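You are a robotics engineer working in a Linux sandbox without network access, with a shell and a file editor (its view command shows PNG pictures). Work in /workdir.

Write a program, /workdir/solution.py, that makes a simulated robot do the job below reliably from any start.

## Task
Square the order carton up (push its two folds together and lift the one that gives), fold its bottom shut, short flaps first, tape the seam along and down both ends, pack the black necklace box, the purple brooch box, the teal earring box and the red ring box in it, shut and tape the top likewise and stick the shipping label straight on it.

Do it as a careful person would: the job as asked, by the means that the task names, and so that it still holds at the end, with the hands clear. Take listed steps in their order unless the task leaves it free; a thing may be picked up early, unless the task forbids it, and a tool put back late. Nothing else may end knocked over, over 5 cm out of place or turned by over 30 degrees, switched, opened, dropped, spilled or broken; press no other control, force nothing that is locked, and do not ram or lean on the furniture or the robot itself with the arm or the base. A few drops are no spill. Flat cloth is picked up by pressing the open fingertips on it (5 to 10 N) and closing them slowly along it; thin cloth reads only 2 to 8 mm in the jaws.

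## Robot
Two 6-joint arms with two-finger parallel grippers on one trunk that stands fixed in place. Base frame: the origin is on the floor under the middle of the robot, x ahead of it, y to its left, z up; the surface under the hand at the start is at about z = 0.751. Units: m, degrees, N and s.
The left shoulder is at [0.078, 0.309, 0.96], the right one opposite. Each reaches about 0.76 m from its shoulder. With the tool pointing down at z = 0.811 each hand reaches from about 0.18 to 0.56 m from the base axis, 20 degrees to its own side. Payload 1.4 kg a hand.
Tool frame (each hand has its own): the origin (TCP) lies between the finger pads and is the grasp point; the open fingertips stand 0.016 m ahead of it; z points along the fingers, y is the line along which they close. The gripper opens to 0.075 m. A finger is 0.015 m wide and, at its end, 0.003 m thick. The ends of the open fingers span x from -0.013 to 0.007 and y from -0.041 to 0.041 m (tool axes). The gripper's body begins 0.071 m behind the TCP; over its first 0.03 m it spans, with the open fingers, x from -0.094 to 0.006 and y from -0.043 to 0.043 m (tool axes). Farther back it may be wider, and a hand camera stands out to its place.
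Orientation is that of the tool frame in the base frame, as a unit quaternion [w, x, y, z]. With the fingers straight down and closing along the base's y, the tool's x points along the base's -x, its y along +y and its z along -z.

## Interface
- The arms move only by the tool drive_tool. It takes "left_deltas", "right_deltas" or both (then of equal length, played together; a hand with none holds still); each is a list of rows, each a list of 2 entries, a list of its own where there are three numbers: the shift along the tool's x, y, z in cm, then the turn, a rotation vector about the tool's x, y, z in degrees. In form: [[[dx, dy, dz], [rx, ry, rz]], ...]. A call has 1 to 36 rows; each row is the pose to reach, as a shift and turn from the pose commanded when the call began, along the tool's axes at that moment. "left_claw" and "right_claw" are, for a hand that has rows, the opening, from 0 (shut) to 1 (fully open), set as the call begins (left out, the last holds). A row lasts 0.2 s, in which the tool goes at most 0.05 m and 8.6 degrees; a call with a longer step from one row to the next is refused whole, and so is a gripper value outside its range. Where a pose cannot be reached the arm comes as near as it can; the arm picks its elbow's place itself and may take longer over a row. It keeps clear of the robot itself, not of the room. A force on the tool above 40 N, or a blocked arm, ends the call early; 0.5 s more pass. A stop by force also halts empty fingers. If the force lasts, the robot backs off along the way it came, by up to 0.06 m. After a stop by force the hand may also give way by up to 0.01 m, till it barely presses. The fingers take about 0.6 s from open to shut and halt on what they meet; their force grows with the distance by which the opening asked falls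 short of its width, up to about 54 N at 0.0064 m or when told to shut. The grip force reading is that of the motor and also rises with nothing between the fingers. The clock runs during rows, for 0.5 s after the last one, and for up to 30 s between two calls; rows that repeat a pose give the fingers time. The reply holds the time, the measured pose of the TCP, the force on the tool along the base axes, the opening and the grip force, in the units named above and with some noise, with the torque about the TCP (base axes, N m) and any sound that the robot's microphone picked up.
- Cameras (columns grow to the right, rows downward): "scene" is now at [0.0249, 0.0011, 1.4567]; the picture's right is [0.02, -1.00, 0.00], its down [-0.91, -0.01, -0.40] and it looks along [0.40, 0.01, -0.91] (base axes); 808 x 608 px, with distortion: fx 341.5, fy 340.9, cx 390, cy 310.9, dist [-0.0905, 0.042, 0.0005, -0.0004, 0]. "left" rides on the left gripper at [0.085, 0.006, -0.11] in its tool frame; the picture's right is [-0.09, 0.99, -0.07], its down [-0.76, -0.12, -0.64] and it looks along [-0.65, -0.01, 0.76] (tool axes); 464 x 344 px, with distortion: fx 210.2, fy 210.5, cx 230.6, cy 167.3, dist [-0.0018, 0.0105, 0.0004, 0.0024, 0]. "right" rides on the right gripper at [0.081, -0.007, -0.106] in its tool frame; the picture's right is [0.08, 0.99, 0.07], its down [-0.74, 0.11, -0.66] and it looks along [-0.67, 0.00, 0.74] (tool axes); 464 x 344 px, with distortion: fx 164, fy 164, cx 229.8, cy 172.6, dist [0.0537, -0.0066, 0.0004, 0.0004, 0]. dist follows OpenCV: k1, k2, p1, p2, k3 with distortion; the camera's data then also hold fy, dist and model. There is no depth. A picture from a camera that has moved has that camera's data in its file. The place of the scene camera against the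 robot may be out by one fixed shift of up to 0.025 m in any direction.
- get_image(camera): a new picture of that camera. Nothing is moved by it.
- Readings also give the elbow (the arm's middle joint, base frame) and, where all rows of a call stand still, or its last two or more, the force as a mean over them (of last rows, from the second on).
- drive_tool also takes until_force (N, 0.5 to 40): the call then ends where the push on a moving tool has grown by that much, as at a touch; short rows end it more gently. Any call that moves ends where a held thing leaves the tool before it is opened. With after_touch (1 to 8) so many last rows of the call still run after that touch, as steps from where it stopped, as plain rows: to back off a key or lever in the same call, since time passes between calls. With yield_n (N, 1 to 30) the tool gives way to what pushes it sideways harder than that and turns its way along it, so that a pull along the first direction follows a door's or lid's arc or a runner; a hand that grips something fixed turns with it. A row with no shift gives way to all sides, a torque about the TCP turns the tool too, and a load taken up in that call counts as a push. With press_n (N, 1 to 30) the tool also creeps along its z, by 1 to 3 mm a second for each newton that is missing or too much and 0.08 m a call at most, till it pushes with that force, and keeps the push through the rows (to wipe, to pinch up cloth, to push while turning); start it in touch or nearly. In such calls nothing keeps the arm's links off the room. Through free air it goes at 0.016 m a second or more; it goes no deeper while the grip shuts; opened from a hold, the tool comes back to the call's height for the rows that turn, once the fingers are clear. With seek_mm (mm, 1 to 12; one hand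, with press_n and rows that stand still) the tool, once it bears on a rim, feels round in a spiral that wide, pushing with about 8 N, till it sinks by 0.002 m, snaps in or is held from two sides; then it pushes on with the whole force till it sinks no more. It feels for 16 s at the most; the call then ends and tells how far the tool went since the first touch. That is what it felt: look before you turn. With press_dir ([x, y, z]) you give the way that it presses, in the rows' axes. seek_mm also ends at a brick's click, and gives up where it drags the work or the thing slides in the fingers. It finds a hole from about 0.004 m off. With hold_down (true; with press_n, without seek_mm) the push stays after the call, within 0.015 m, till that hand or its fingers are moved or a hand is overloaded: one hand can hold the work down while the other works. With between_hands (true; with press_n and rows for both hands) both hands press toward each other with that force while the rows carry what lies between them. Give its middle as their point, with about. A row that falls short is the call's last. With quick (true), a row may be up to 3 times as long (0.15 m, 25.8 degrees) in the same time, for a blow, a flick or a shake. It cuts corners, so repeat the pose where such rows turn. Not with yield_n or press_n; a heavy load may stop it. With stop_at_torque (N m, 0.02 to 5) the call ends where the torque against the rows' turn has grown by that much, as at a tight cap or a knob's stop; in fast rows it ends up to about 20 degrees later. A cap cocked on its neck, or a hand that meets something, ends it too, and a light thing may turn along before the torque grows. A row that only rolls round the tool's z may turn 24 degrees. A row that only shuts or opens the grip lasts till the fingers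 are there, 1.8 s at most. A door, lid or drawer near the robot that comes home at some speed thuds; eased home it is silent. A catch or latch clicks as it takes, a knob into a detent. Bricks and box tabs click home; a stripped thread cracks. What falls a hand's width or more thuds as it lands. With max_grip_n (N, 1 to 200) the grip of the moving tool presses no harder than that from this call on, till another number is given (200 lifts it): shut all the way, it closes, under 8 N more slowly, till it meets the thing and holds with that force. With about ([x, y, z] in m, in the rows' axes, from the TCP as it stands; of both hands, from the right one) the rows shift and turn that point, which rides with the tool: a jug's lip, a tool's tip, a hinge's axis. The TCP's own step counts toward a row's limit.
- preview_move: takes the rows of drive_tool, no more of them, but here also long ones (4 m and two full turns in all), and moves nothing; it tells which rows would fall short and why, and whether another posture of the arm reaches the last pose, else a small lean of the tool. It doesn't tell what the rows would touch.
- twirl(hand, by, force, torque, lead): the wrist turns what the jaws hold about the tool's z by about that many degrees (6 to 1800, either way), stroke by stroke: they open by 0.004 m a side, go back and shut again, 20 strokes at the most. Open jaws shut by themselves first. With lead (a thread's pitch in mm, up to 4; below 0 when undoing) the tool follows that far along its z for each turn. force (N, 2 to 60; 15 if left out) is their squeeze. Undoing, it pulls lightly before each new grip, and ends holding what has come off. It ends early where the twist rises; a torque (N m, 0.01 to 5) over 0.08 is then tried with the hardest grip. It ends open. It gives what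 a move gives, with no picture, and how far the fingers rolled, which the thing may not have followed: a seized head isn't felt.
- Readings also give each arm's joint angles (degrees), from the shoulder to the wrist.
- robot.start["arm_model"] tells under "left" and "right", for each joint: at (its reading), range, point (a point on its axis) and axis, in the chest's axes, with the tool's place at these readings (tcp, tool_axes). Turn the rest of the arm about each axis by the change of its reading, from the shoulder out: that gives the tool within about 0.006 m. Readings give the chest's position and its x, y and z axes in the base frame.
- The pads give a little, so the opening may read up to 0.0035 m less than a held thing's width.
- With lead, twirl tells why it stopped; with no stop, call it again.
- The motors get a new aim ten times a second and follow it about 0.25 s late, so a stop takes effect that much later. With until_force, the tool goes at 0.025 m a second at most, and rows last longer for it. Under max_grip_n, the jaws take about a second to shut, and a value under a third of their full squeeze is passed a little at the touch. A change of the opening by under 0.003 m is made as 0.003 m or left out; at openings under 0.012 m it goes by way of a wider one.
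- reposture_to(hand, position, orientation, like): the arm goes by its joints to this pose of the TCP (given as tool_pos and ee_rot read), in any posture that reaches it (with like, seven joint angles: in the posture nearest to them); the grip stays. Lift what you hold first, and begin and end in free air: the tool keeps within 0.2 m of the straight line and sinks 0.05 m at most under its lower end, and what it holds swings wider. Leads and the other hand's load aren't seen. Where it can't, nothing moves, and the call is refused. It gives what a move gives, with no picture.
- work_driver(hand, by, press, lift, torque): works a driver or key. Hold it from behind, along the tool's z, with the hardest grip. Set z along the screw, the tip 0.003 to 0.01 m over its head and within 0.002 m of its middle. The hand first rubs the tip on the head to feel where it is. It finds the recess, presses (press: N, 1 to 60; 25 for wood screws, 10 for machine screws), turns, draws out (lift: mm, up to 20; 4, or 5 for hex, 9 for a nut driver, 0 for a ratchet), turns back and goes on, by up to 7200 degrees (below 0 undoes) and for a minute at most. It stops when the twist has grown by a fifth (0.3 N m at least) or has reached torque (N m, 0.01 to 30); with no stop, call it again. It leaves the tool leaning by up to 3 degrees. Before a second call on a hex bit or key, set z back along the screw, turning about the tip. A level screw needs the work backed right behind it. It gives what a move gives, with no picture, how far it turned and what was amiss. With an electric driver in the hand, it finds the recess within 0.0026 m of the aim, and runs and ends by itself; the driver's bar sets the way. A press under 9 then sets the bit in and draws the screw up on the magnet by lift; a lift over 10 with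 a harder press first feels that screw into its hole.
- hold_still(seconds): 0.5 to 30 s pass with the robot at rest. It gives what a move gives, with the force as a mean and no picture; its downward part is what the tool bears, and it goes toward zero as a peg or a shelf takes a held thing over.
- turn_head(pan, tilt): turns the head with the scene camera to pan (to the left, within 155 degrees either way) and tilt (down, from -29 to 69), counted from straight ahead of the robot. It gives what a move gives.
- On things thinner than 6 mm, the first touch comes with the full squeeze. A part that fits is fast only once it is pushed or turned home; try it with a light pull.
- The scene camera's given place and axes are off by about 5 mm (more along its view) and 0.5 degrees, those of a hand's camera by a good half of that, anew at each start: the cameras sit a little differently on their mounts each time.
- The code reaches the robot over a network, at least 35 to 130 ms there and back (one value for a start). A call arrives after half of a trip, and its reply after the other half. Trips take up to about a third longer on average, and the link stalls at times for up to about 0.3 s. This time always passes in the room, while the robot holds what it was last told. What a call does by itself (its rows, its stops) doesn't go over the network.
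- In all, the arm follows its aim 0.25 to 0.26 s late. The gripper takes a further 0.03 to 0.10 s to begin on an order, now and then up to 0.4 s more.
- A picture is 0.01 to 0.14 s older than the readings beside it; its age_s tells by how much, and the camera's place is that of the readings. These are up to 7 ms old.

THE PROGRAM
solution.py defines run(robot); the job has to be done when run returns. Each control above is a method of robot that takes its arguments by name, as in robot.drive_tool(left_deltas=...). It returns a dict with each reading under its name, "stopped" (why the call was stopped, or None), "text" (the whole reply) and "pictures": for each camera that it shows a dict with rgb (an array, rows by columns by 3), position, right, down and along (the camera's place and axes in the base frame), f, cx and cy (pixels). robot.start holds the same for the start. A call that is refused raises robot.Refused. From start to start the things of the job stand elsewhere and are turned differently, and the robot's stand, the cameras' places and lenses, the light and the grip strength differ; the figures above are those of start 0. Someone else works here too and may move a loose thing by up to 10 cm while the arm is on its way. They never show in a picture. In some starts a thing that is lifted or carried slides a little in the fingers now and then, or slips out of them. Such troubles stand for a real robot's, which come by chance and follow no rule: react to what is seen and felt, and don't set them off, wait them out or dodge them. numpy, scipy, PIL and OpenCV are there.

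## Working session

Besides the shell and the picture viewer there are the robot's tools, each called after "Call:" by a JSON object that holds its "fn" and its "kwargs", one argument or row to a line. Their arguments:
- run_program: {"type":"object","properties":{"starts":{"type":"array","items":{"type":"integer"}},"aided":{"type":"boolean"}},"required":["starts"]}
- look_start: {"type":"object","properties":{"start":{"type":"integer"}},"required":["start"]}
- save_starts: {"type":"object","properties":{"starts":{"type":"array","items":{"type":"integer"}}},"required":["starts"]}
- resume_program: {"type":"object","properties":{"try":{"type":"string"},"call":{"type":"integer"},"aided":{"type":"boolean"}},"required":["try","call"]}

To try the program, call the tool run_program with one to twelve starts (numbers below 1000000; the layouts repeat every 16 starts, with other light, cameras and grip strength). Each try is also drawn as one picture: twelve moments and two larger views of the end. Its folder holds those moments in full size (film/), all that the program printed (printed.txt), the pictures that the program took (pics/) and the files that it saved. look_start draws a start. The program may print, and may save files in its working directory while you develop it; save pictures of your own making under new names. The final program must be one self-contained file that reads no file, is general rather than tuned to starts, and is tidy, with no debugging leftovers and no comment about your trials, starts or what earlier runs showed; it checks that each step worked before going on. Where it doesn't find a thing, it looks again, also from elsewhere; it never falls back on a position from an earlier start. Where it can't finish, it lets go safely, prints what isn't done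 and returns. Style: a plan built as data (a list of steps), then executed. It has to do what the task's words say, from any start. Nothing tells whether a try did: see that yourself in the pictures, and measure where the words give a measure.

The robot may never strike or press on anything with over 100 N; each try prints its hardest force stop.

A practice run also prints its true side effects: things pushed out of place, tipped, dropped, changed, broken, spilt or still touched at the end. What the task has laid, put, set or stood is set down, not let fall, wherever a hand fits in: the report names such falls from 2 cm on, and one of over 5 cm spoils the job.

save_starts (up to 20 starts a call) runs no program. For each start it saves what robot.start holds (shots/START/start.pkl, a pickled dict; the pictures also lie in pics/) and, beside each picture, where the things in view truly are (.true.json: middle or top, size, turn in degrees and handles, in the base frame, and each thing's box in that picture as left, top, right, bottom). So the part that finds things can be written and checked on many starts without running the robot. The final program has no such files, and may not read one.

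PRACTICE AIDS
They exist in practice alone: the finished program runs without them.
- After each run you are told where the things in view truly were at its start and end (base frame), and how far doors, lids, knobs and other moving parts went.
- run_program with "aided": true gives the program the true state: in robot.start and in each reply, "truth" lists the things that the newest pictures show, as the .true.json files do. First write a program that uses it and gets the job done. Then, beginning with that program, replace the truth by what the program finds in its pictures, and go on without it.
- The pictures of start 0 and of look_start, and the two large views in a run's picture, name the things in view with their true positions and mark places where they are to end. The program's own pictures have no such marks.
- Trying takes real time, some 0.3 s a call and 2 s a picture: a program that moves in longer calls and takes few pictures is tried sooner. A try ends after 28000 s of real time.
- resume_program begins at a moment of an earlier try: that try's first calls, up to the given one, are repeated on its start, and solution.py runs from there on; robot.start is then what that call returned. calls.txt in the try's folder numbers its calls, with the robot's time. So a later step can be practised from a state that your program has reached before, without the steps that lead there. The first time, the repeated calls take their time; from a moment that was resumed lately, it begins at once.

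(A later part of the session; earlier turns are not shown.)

```bash
cd /workdir && ls && wc -l dev/*.py && cat mk.sh && cat dev/kin.py dev/rig.py
```

```text
dev
dryall.sh
lg
mk.sh
pics
runs
sh.py
shots
solution.py
start0
sub.py
v
    48 dev/ba.py
    35 dev/ba2.py
   128 dev/calib.py
   113 dev/cam.py
   175 dev/dbg.py
    66 dev/drive.py
    32 dev/dry.py
   300 dev/erect.py
    54 dev/exp1.py
    24 dev/exp10.py
    44 dev/exp11.py
    24 dev/exp12.py
    16 dev/exp13.py
    53 dev/exp14.py
    39 dev/exp15.py
    38 dev/exp16.py
    49 dev/exp17.py
    49 dev/exp18.py
    61 dev/exp19.py
    32 dev/exp2.py
    19 dev/exp20.py
    37 dev/exp21.py
    25 dev/exp22.py
    25 dev/exp23.py
    23 dev/exp24.py
     9 dev/exp25.py
    29 dev/exp26.py
    19 dev/exp27.py
    38 dev/exp28.py
    19 dev/exp29.py
    27 dev/exp3.py
    43 dev/exp30.py
    84 dev/exp31.py
    92 dev/exp32.py
    82 dev/exp33.py
    52 dev/exp34.py
    46 dev/exp35.py
    48 dev/exp36.py
    10 dev/exp37.py
    13 dev/exp38.py
    25 dev/exp39.py
    36 dev/exp4.py
    22 dev/exp40.py
    27 dev/exp41.py
     6 dev/exp42.py
    35 dev/exp5.py
    34 dev/exp6.py
    35 dev/exp7.py
    26 dev/exp8.py
    17 dev/exp9.py
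   181 dev/flaps.py
    95 dev/job.py
   137 dev/kin.py
    70 dev/label.py
    56 dev/lib.py
    48 dev/main.py
    17 dev/mont.py
   133 dev/pack.py
    50 dev/prim.py
    48 dev/ref.py
   268 dev/rig.py
   318 dev/room.py
    56 dev/sight_gun.py
     9 dev/sol.py
   126 dev/tape.py
    28 dev/tcal.py
    45 dev/truesight.py
  4068 total
#!/bin/sh
# ./mk.sh [python line appended] ; env S=sight file list, T=tail lines, D=dry start
cd /workdir/dev; cat $(cat parts.txt) job.py sight_gun.py ${S:-truesight.py} erect.py flaps.py tape.py pack.py label.py main.py drive.py $X > ../solution.py; cd ..; echo "$1" >> solution.py
cd /tmp; [ "$D" = no ] || python3 /workdir/dev/dry.py $D 2>&1 | grep -v "(check\|roller s" | tail -${T:-8} | cut -c1-200
import math
from collections import namedtuple
from contextlib import suppress
from functools import partial
from itertools import pairwise, product

import cv2
import numpy as np
from scipy.optimize import least_squares
from scipy.sparse import csr_matrix
from scipy.spatial.distance import cdist
from scipy.spatial.transform import Rotation as Rot

X, Y, Z = np.eye(3)
HANDS = ("left", "right")
FULL_GAP = 0.075
TIP = np.array([0.0, 0.0, 0.015])


def cross(a, b):
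    return np.array([a[1] * b[2] - a[2] * b[1], a[2] * b[0] - a[0] * b[2], a[0] * b[1] - a[1] * b[0]])


def unit(v):
    v = np.asarray(v, float)
    return v / np.linalg.norm(v)


def turn(axis, deg):
    """Rotation matrix about an axis."""
    x, y, z = unit(axis)
    k = np.array([[0, -z, y], [z, 0, -x], [-y, x, 0]])
    a = math.radians(deg)
    return np.eye(3) + math.sin(a) * k + (1 - math.cos(a)) * k @ k


def frame(z, x=None, y=None):
    """Tool axes (as columns) from the fingers' direction and one more axis."""
    z = unit(z)
    if x is None:
        x = cross(y, z)
    x = unit(np.asarray(x, float) - np.dot(x, z) * z)
    return np.column_stack([x, cross(z, x), z])


def from_quat(q):
    return Rot.from_quat([q[1], q[2], q[3], q[0]]).as_matrix()


def to_quat(R):
    x, y, z, w = Rot.from_matrix(R).as_quat()
    return [float(w), float(x), float(y), float(z)]


def rotvec(R):
    return np.degrees(Rot.from_matrix(R).as_rotvec())


def from_rotvec(v):
    return Rot.from_rotvec(np.radians(v)).as_matrix()


class Kinematics:
    """Closed-form model of one arm. Joints: yaw, shoulder, elbow, pitch, swing, roll."""

    UPPER, FORE, BEND = 0.264, math.hypot(0.245, 0.06), math.degrees(math.atan2(0.06, 0.245))
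    OUT, WRIST, TOOL = 0.02, 0.074, np.array([0.044, 0.0, 0.1663])
    R0 = np.array([[0.0, 0, 1], [0, 1, 0], [-1, 0, 0]])
    LOW = np.array([-148.0, -88, 2, -88, -88, -118])
    HIGH = np.array([148.0, 118, 175, 88, 88, 118])
    MASS = np.array([0.0, 1.2, 0.85, 0.45, 0.35, 0.55])

    def __init__(self, hand):
        self.side = 1 if hand == "left" else -1
        self.base = np.array([0.06, 0.3 * self.side, 0.96])

    def from_reading(self, j):
        s = self.side
        return np.array([-s * j[0], j[1], j[3], j[4], s * (j[5] - 90), -s * j[6]])

    def links(self, q):
        """Shoulder, elbow, pitch joint, wrist centre, TCP and the tool's axes."""
        A = turn(Z, q[0])
        shoulder = self.base + A[:, 0] * self.OUT
        elbow = shoulder + A @ turn(Y, q[1])[:, 2] * self.UPPER
        pitch = elbow + A @ turn(Y, q[1] + q[2] - self.BEND)[:, 2] * self.FORE
        B = A @ turn(Y, q[1] + q[2] - 90 + q[3])
        wrist = pitch + B[:, 0] * self.WRIST
        R = B @ turn(Z, q[4]) @ turn(X, q[5]) @ self.R0
        return shoulder, elbow, pitch, wrist, wrist + R @ self.TOOL, R

    def pose(self, q):
        return self.links(q)[4:]

    def joints(self, p, R):
        """Joint angles for a pose. Where the arm is too short, the elbow's is under BEND."""
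        w = p - R @ self.TOOL - self.base
        yaw = math.atan2(w[1], w[0])
        c, s = math.cos(yaw), math.sin(yaw)
        M = np.array([[c, s, 0], [-s, c, 0], [0, 0, 1]]) @ R @ self.R0.T
        swing = math.asin(max(-1, min(1, M[1, 0])))
        phi = math.atan2(-M[2, 0], M[0, 0])
        roll = math.atan2(-M[1, 2], M[1, 1])
        r = math.hypot(w[0], w[1]) - self.OUT - self.WRIST * math.cos(phi)
        h = w[2] + self.WRIST * math.sin(phi)
        k = (r * r + h * h - self.UPPER ** 2 - self.FORE ** 2) / (2 * self.UPPER * self.FORE)
        e = math.acos(max(k, -1)) if k < 1 else 2 * (1 - k)
        shoulder = math.atan2(r, h) - math.atan2(self.FORE * math.sin(e), self.UPPER + self.FORE * k)
        q = np.degrees([yaw, shoulder, e, phi, swing, roll])
        q[2] += self.BEND
        q[3] = (q[3] - q[1] - q[2] + 270) % 360 - 180
        return q

    def margin(self, p, R, zero=0.0):
        """Degrees that the tightest joint has to spare; below zero the pose is out of reach."""
        q = self.joints(p, R)
        return float(min((q - zero - self.LOW).min(), (self.HIGH - q + zero).min(), (q[2] - self.BEND) / 2 - 4))

    def axes(self, q):
        """A point on each joint's axis, and its direction."""
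        shoulder, elbow, pitch, wrist, _, R = self.links(q)
        across = turn(Z, q[0])[:, 1]
        return (np.array([self.base, shoulder, elbow, pitch, wrist, wrist]),
                np.array([Z, across, across, across, cross(wrist - pitch, across) / self.WRIST, R[:, 2]]))

    def jacobian(self, q, point):
        """Motion (m, rad) of a point on the tool per radian of each joint."""
        origins, axes = self.axes(q)
        return np.vstack([np.cross(axes, point - origins).T, axes.T])

    def weight(self, q):
        """Rough torque of the arm's own weight about each joint."""
        origins, axes = self.axes(q)
        middles = np.vstack([origins[:1], (origins[1:4] + origins[2:5]) / 2, origins[5] + np.outer([0.03, 0.08], axes[5])])
        carried = np.cumsum(self.MASS[::-1])[::-1, None]
        moment = np.cumsum((self.MASS[:, None] * middles)[::-1], 0)[::-1] - carried * origins
        return 9.81 * (axes[:, 1] * moment[:, 0] - axes[:, 0] * moment[:, 1])


class Trouble(Exception):
    """A step cannot go on."""


def check(fine, otherwise):
    if not fine:
        raise Trouble(otherwise)


def blend(a, b, s):
    return a[0] + s * (b[0] - a[0]), from_rotvec(s * rotvec(b[1] @ a[1].T)) @ a[1]


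def apart(a, b):
    return np.linalg.norm(a[0] - b[0]), math.degrees(math.acos(min(1, (np.sum(a[1] * b[1]) - 1) / 2)))


class Arm:
    """One arm: its readings, what they mean in the room, and what to command to get somewhere.

    The joints have zero errors, sag and play (so the tool is not where it is read), and they
    stick (so the reading trails the command). Both are taken out here.
    """

    USUAL = np.array([0.0, 10, 95, 75, 0, 0])
    SAG = np.array([0.0, 0.045, 0.04, 0.5, 0.45, 0.0])
    PLAY = np.array([0.14, 0.03, 0.03, 0.03, 0.05, 0.05])
    STICK = np.array([0.24, 0.2, 0.21, 0.33, 0.36, 0.42])
    STICK_PER_NM = np.array([0.03, 0.066, 0.07, 0.15, 0.25, 0.2])
    GIVE = np.degrees(1 / np.array([80.0, 80, 80, 10, 10, 10]))

    def __init__(self, hand, start):
        self.hand = hand
        self.kin = Kinematics(hand)
        self.zero, self.shift = np.zeros(6), np.zeros(3)
        self.stick = np.ones(6)
        self.way = np.zeros(6)
        self.push, self.at = np.zeros(3), TIP
        self.weight, self.weight_at = 0.0, TIP
        self.read(start)
        model = start.get("arm_model")
        self.want = self.kin.from_reading(model[hand]["at"]) if model else self.q
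        self.sent = self.kin.pose(self.want)
        self.claw = self.gap / FULL_GAP

    def read(self, reply):
        h = self.hand
        self.q = self.kin.from_reading(reply[h + "_joint angles"])
        self.force = np.array(reply.get(h + "_mean force", reply[h + "_wrist_force"]), float)
        self.gap = reply[h + "_finger_gap"]

    def set_errors(self, zero, shift):
        """The joints' zero errors, and by how much the tool is misplaced in the usual posture."""
        self.zero = zero
        self.shift = shift + self.kin.pose(self.USUAL)[0] - self.kin.pose(self.USUAL + zero)[0]

    def true_pose(self, q, way):
        p, R = self.kin.pose(q + self.zero + self.SAG * self.kin.weight(q) - self.PLAY * way)
        return p + self.shift, R

    @property
    def pose(self):
        """Where the tool is."""
        return self.true_pose(self.bent, self.way)

    @property
    def bent(self):
        return self.q - self.SAG * self.strain(self.q, self.push)

    def strain(self, q, push):
        """Joint torques that bear the load and make the point `at` of the tool exert a force."""
        return self.levers(q, self.at) @ push + self.levers(q, self.weight_at)[:, 2] * self.weight

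    def levers(self, q, point):
        p, R = self.kin.pose(q + self.zero)
        return self.kin.jacobian(q + self.zero, p + R @ point)[:3].T

    @property
    def felt(self):
        """The force that the point `at` exerts, judged by how far the joints give."""
        lag = self.lag(self.q)
        torque = (self.kin.joints(*self.sent) - self.q - 0.7 * self.way * lag) / self.GIVE - self.strain(self.q, np.zeros(3))
        trust = self.GIVE / lag
        return np.linalg.lstsq(self.levers(self.q, self.at) * trust[:, None], torque * trust, rcond=None)[0]

    @property
    def aim(self):
        """Where the tool was told to be."""
        return self.true_pose(self.want, 0)

    def joints(self, pose):
        """The reading at which the tool truly has this pose."""
        q = self.kin.joints(pose[0] - self.shift, pose[1])
        if q[2] < self.kin.BEND:
            raise Trouble(f"the {self.hand} arm is too short for a move")
        return q - self.zero - self.SAG * self.kin.weight(q)

    def margin(self, pose):
        return self.kin.margin(pose[0] - self.shift, pose[1], self.zero)

    def lag(self, q):
        return self.stick * (self.STICK + self.STICK_PER_NM * np.abs(self.kin.weight(q) - self.strain(q, self.push)))

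    def ahead(self, q, push):
        """The joint angles to command so that the soft joints come to q while the tool pushes."""
        return q + (self.GIVE + self.SAG) * self.strain(q, push)

    def commands(self, path, pushes=None):
        """Poses to command so that the readings follow a path of joint angles while the tool pushes."""
        poses = []
        for q, self.push in zip(path, pushes or [self.push] * len(path)):
            self.way = np.clip(self.way + (q - self.want) / 0.08, -1, 1)
            self.want = q
            lead = self.ahead(q, self.push) + self.way * (self.lag(q) + self.PLAY)
            check(np.maximum(self.kin.LOW - q, q - self.kin.HIGH).max() < 4, f"a joint of the {self.hand} arm would pass its end")
            poses.append(self.kin.pose(np.clip(lead, self.kin.LOW + 0.3, self.kin.HIGH - 0.3)))
        return poses


class Rig:
    """Moves of both arms, given as true poses in the base frame."""

    def __init__(self, robot):
        self.robot = robot
        self.arm = {h: Arm(h, robot.start) for h in HANDS}
        self.mount = {c: np.zeros(6) for c in ("scene",) + HANDS}
        self.reply = robot.start
        self.seat = {h: self.camera_seat(h, robot.start) for h in HANDS if h in robot.start.get("pictures", ())}

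    @staticmethod
    def camera_seat(hand, start):
        """The tool's pose in the axes of its camera."""
        view, axes = View(start["pictures"][hand]), Rot.from_quat(np.roll(start[hand + "_ee_rot"], -1)).as_matrix()
        return (start[hand + "_tool_pos"] - view.p) @ view.R, view.R.T @ axes

    def take(self, reply):
        self.reply = reply
        for arm in self.arm.values():
            arm.read(reply)
        return reply

    def send(self, poses, claws, **options):
        """One call of drive_tool. Returns why it was stopped, or None."""
        for h, path in poses.items():
            p0, R0 = self.arm[h].sent
            options[h + "_deltas"] = [[(100 * R0.T @ (p - p0)).tolist(), rotvec(R0.T @ R).tolist()] for p, R in path]
            if h in claws:
                options[h + "_claw"] = self.arm[h].claw = float(np.clip(claws[h], 0, 1))
            if any(d > 0.049 or a > 8.5 for d, a in map(apart, [(p0, R0)] + path, path)):
                options["quick"] = True
        reply = self.take(self.robot.drive_tool(**options))
        for h, path in poses.items():
            self.arm[h].sent = path[-1]
        after_call(self, options, reply)
        stopped = reply["stopped"] or ("out of reach" in reply["text"] and "out of reach") or None
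        if stopped:
            for h in poses:
                self.regain(h)
        return stopped

    def regain(self, hand):
        """After a stop the commanded pose is unknown: command the present one afresh."""
        arm = self.arm[hand]
        arm.want, arm.way, arm.push = arm.q, np.zeros(6), np.zeros(3)
        arm.sent = arm.kin.pose(arm.q)
        try:
            self.take(self.robot.reposture_to(hand=hand, position=arm.sent[0].tolist(), orientation=to_quat(arm.sent[1]),
                                              like=list(self.reply[hand + "_joint angles"])))
            after_call(self, {hand + "_deltas": 0}, self.reply)
        except self.robot.Refused as e:
            log("regain refused", e)

    def play(self, paths, claws=None, push=None, **options):
        """Follow lists of joint angles, one per row."""
        n = max(len(path) for path in paths.values())
        before = {h: (self.arm[h].want, self.arm[h].way, self.arm[h].push) for h in paths}
        try:
            poses = {h: self.arm[h].commands(list(path) + [path[-1]] * (n - len(path)), (push or {}).get(h)) for h, path in paths.items()}
        except Trouble:
            for h, state in before.items():
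                self.arm[h].want, self.arm[h].way, self.arm[h].push = state
            raise
        for i in range(0, n, 36):
            stopped = self.send({h: path[i:i + 36] for h, path in poses.items()}, {} if i else claws or {}, **options)
            if stopped:
                return stopped
        return None

    def line(self, goals, step=0.025, claws=None, rest=0, spin=7.5, push=None, **options):
        """Straight moves through lists of poses; the hands pass their k-th poses together.

        push gives the force that a hand exerts at each pose, or at the last one.
        """
        goals = {h: g if isinstance(g, list) else [g] for h, g in goals.items()}
        legs = max(len(g) for g in goals.values())
        goals = {h: [self.arm[h].aim] + g + g[-1:] * (legs - len(g)) for h, g in goals.items()}
        rows = [max(1, *(math.ceil(max(d / step, a / spin) - 0.05) for d, a in (apart(*g[k:k + 2]) for g in goals.values())))
                for k in range(legs)]
        marks = [(k, (i + 1) / n) for k, n in enumerate(rows) for i in range(n)] + [(legs - 1, 1.0)] * rest
        paths = {h: [self.arm[h].joints(blend(g[k], g[k + 1], s)) for k, s in marks] for h, g in goals.items()}
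        pushes = {}
        for h, force in (push or {}).items():
            if isinstance(force, list):
                force = [self.arm[h].push] + force
                pushes[h] = [force[k] + s * (force[k + 1] - force[k]) for k, s in marks]
            else:
                pushes[h] = list(np.linspace(self.arm[h].push, force, len(marks) + 1)[1:])
        return self.play(paths, claws, pushes, **options)

    def swing(self, goals, claws=None, step=0.05, spin=16):
        """Moves through free air that are straight in the joints; goals are poses or joint angles."""
        goals = {h: g if isinstance(g, list) else [g] for h, g in goals.items()}
        paths = {h: [self.arm[h].want] for h in goals}
        for k in range(max(len(g) for g in goals.values())):
            to = {h: g[min(k, len(g) - 1)] for h, g in goals.items()}
            to = {h: self.arm[h].joints(g) if isinstance(g, tuple) else g for h, g in to.items()}
            n = 1
            for h in goals:
                poses = [self.arm[h].kin.pose(q) for q in np.linspace(paths[h][-1], to[h], 7)]
                n = max(n, *(math.ceil(6 * max(d / step, a / spin)) for d, a in map(apart, poses, poses[1:])))
            for h in goals:
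                paths[h] += list(np.linspace(paths[h][-1], to[h], n + 1)[1:])
        return self.play({h: path[1:] for h, path in paths.items()}, claws)

    def settle(self, *hands, within=0.0012, tries=2):
        """In free air, take out what sticking joints have left of the last move."""
        for _ in range(tries):
            poses = {}
            for h in hands:
                arm = self.arm[h]
                miss = arm.want + arm.PLAY * arm.way - arm.q
                if np.linalg.norm(arm.kin.pose(arm.q + miss)[0] - arm.kin.pose(arm.q)[0]) > within:
                    lag, lead = arm.lag(arm.q), arm.kin.joints(*arm.sent) - arm.q
                    moving = np.abs(miss) > 0.08
                    way = np.sign(miss)
                    lead = np.where(moving, miss + np.where(lead * way > 0.6 * lag, lead, 0.85 * way * lag), lead)
                    poses[h] = [arm.kin.pose(np.clip(arm.q + np.clip(lead, -2.5, 2.5), arm.kin.LOW + 0.3, arm.kin.HIGH - 0.3))]
            if not poses or self.send(poses, {}):
                return

    def grip(self, claws, rows=1, **options):
        return self.send({h: [self.arm[h].sent] * rows for h in claws}, claws, **options)

    def look(self, camera):
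        """A picture, with the camera's place put right."""
        reply = self.robot.get_image(camera=camera)
        view = View(reply["pictures"][camera])
        view.camera = camera
        if camera in HANDS:
            arm, (p, R) = self.arm[camera], self.seat[camera]
            arm.q = arm.kin.joints(view.p + view.R @ p, view.R @ R)
            view.reading = arm.q, arm.bent, arm.way
        self.correct(view)
        after_look(self, view, reply)
        return view

    def correct(self, view):
        p, R = view.given
        slip = self.mount[view.camera]
        p, R = p + R @ slip[:3], R @ from_rotvec(slip[3:])
        if view.camera in HANDS:
            arm, (q, bent, way) = self.arm[view.camera], view.reading
            (p0, R0), (p1, R1) = arm.kin.pose(q), arm.true_pose(bent, way)
            p, R = p1 + R1 @ R0.T @ (p - p0), R1 @ R0.T @ R
            view.tool = p1, R1
        view.p, view.R = p, R
```

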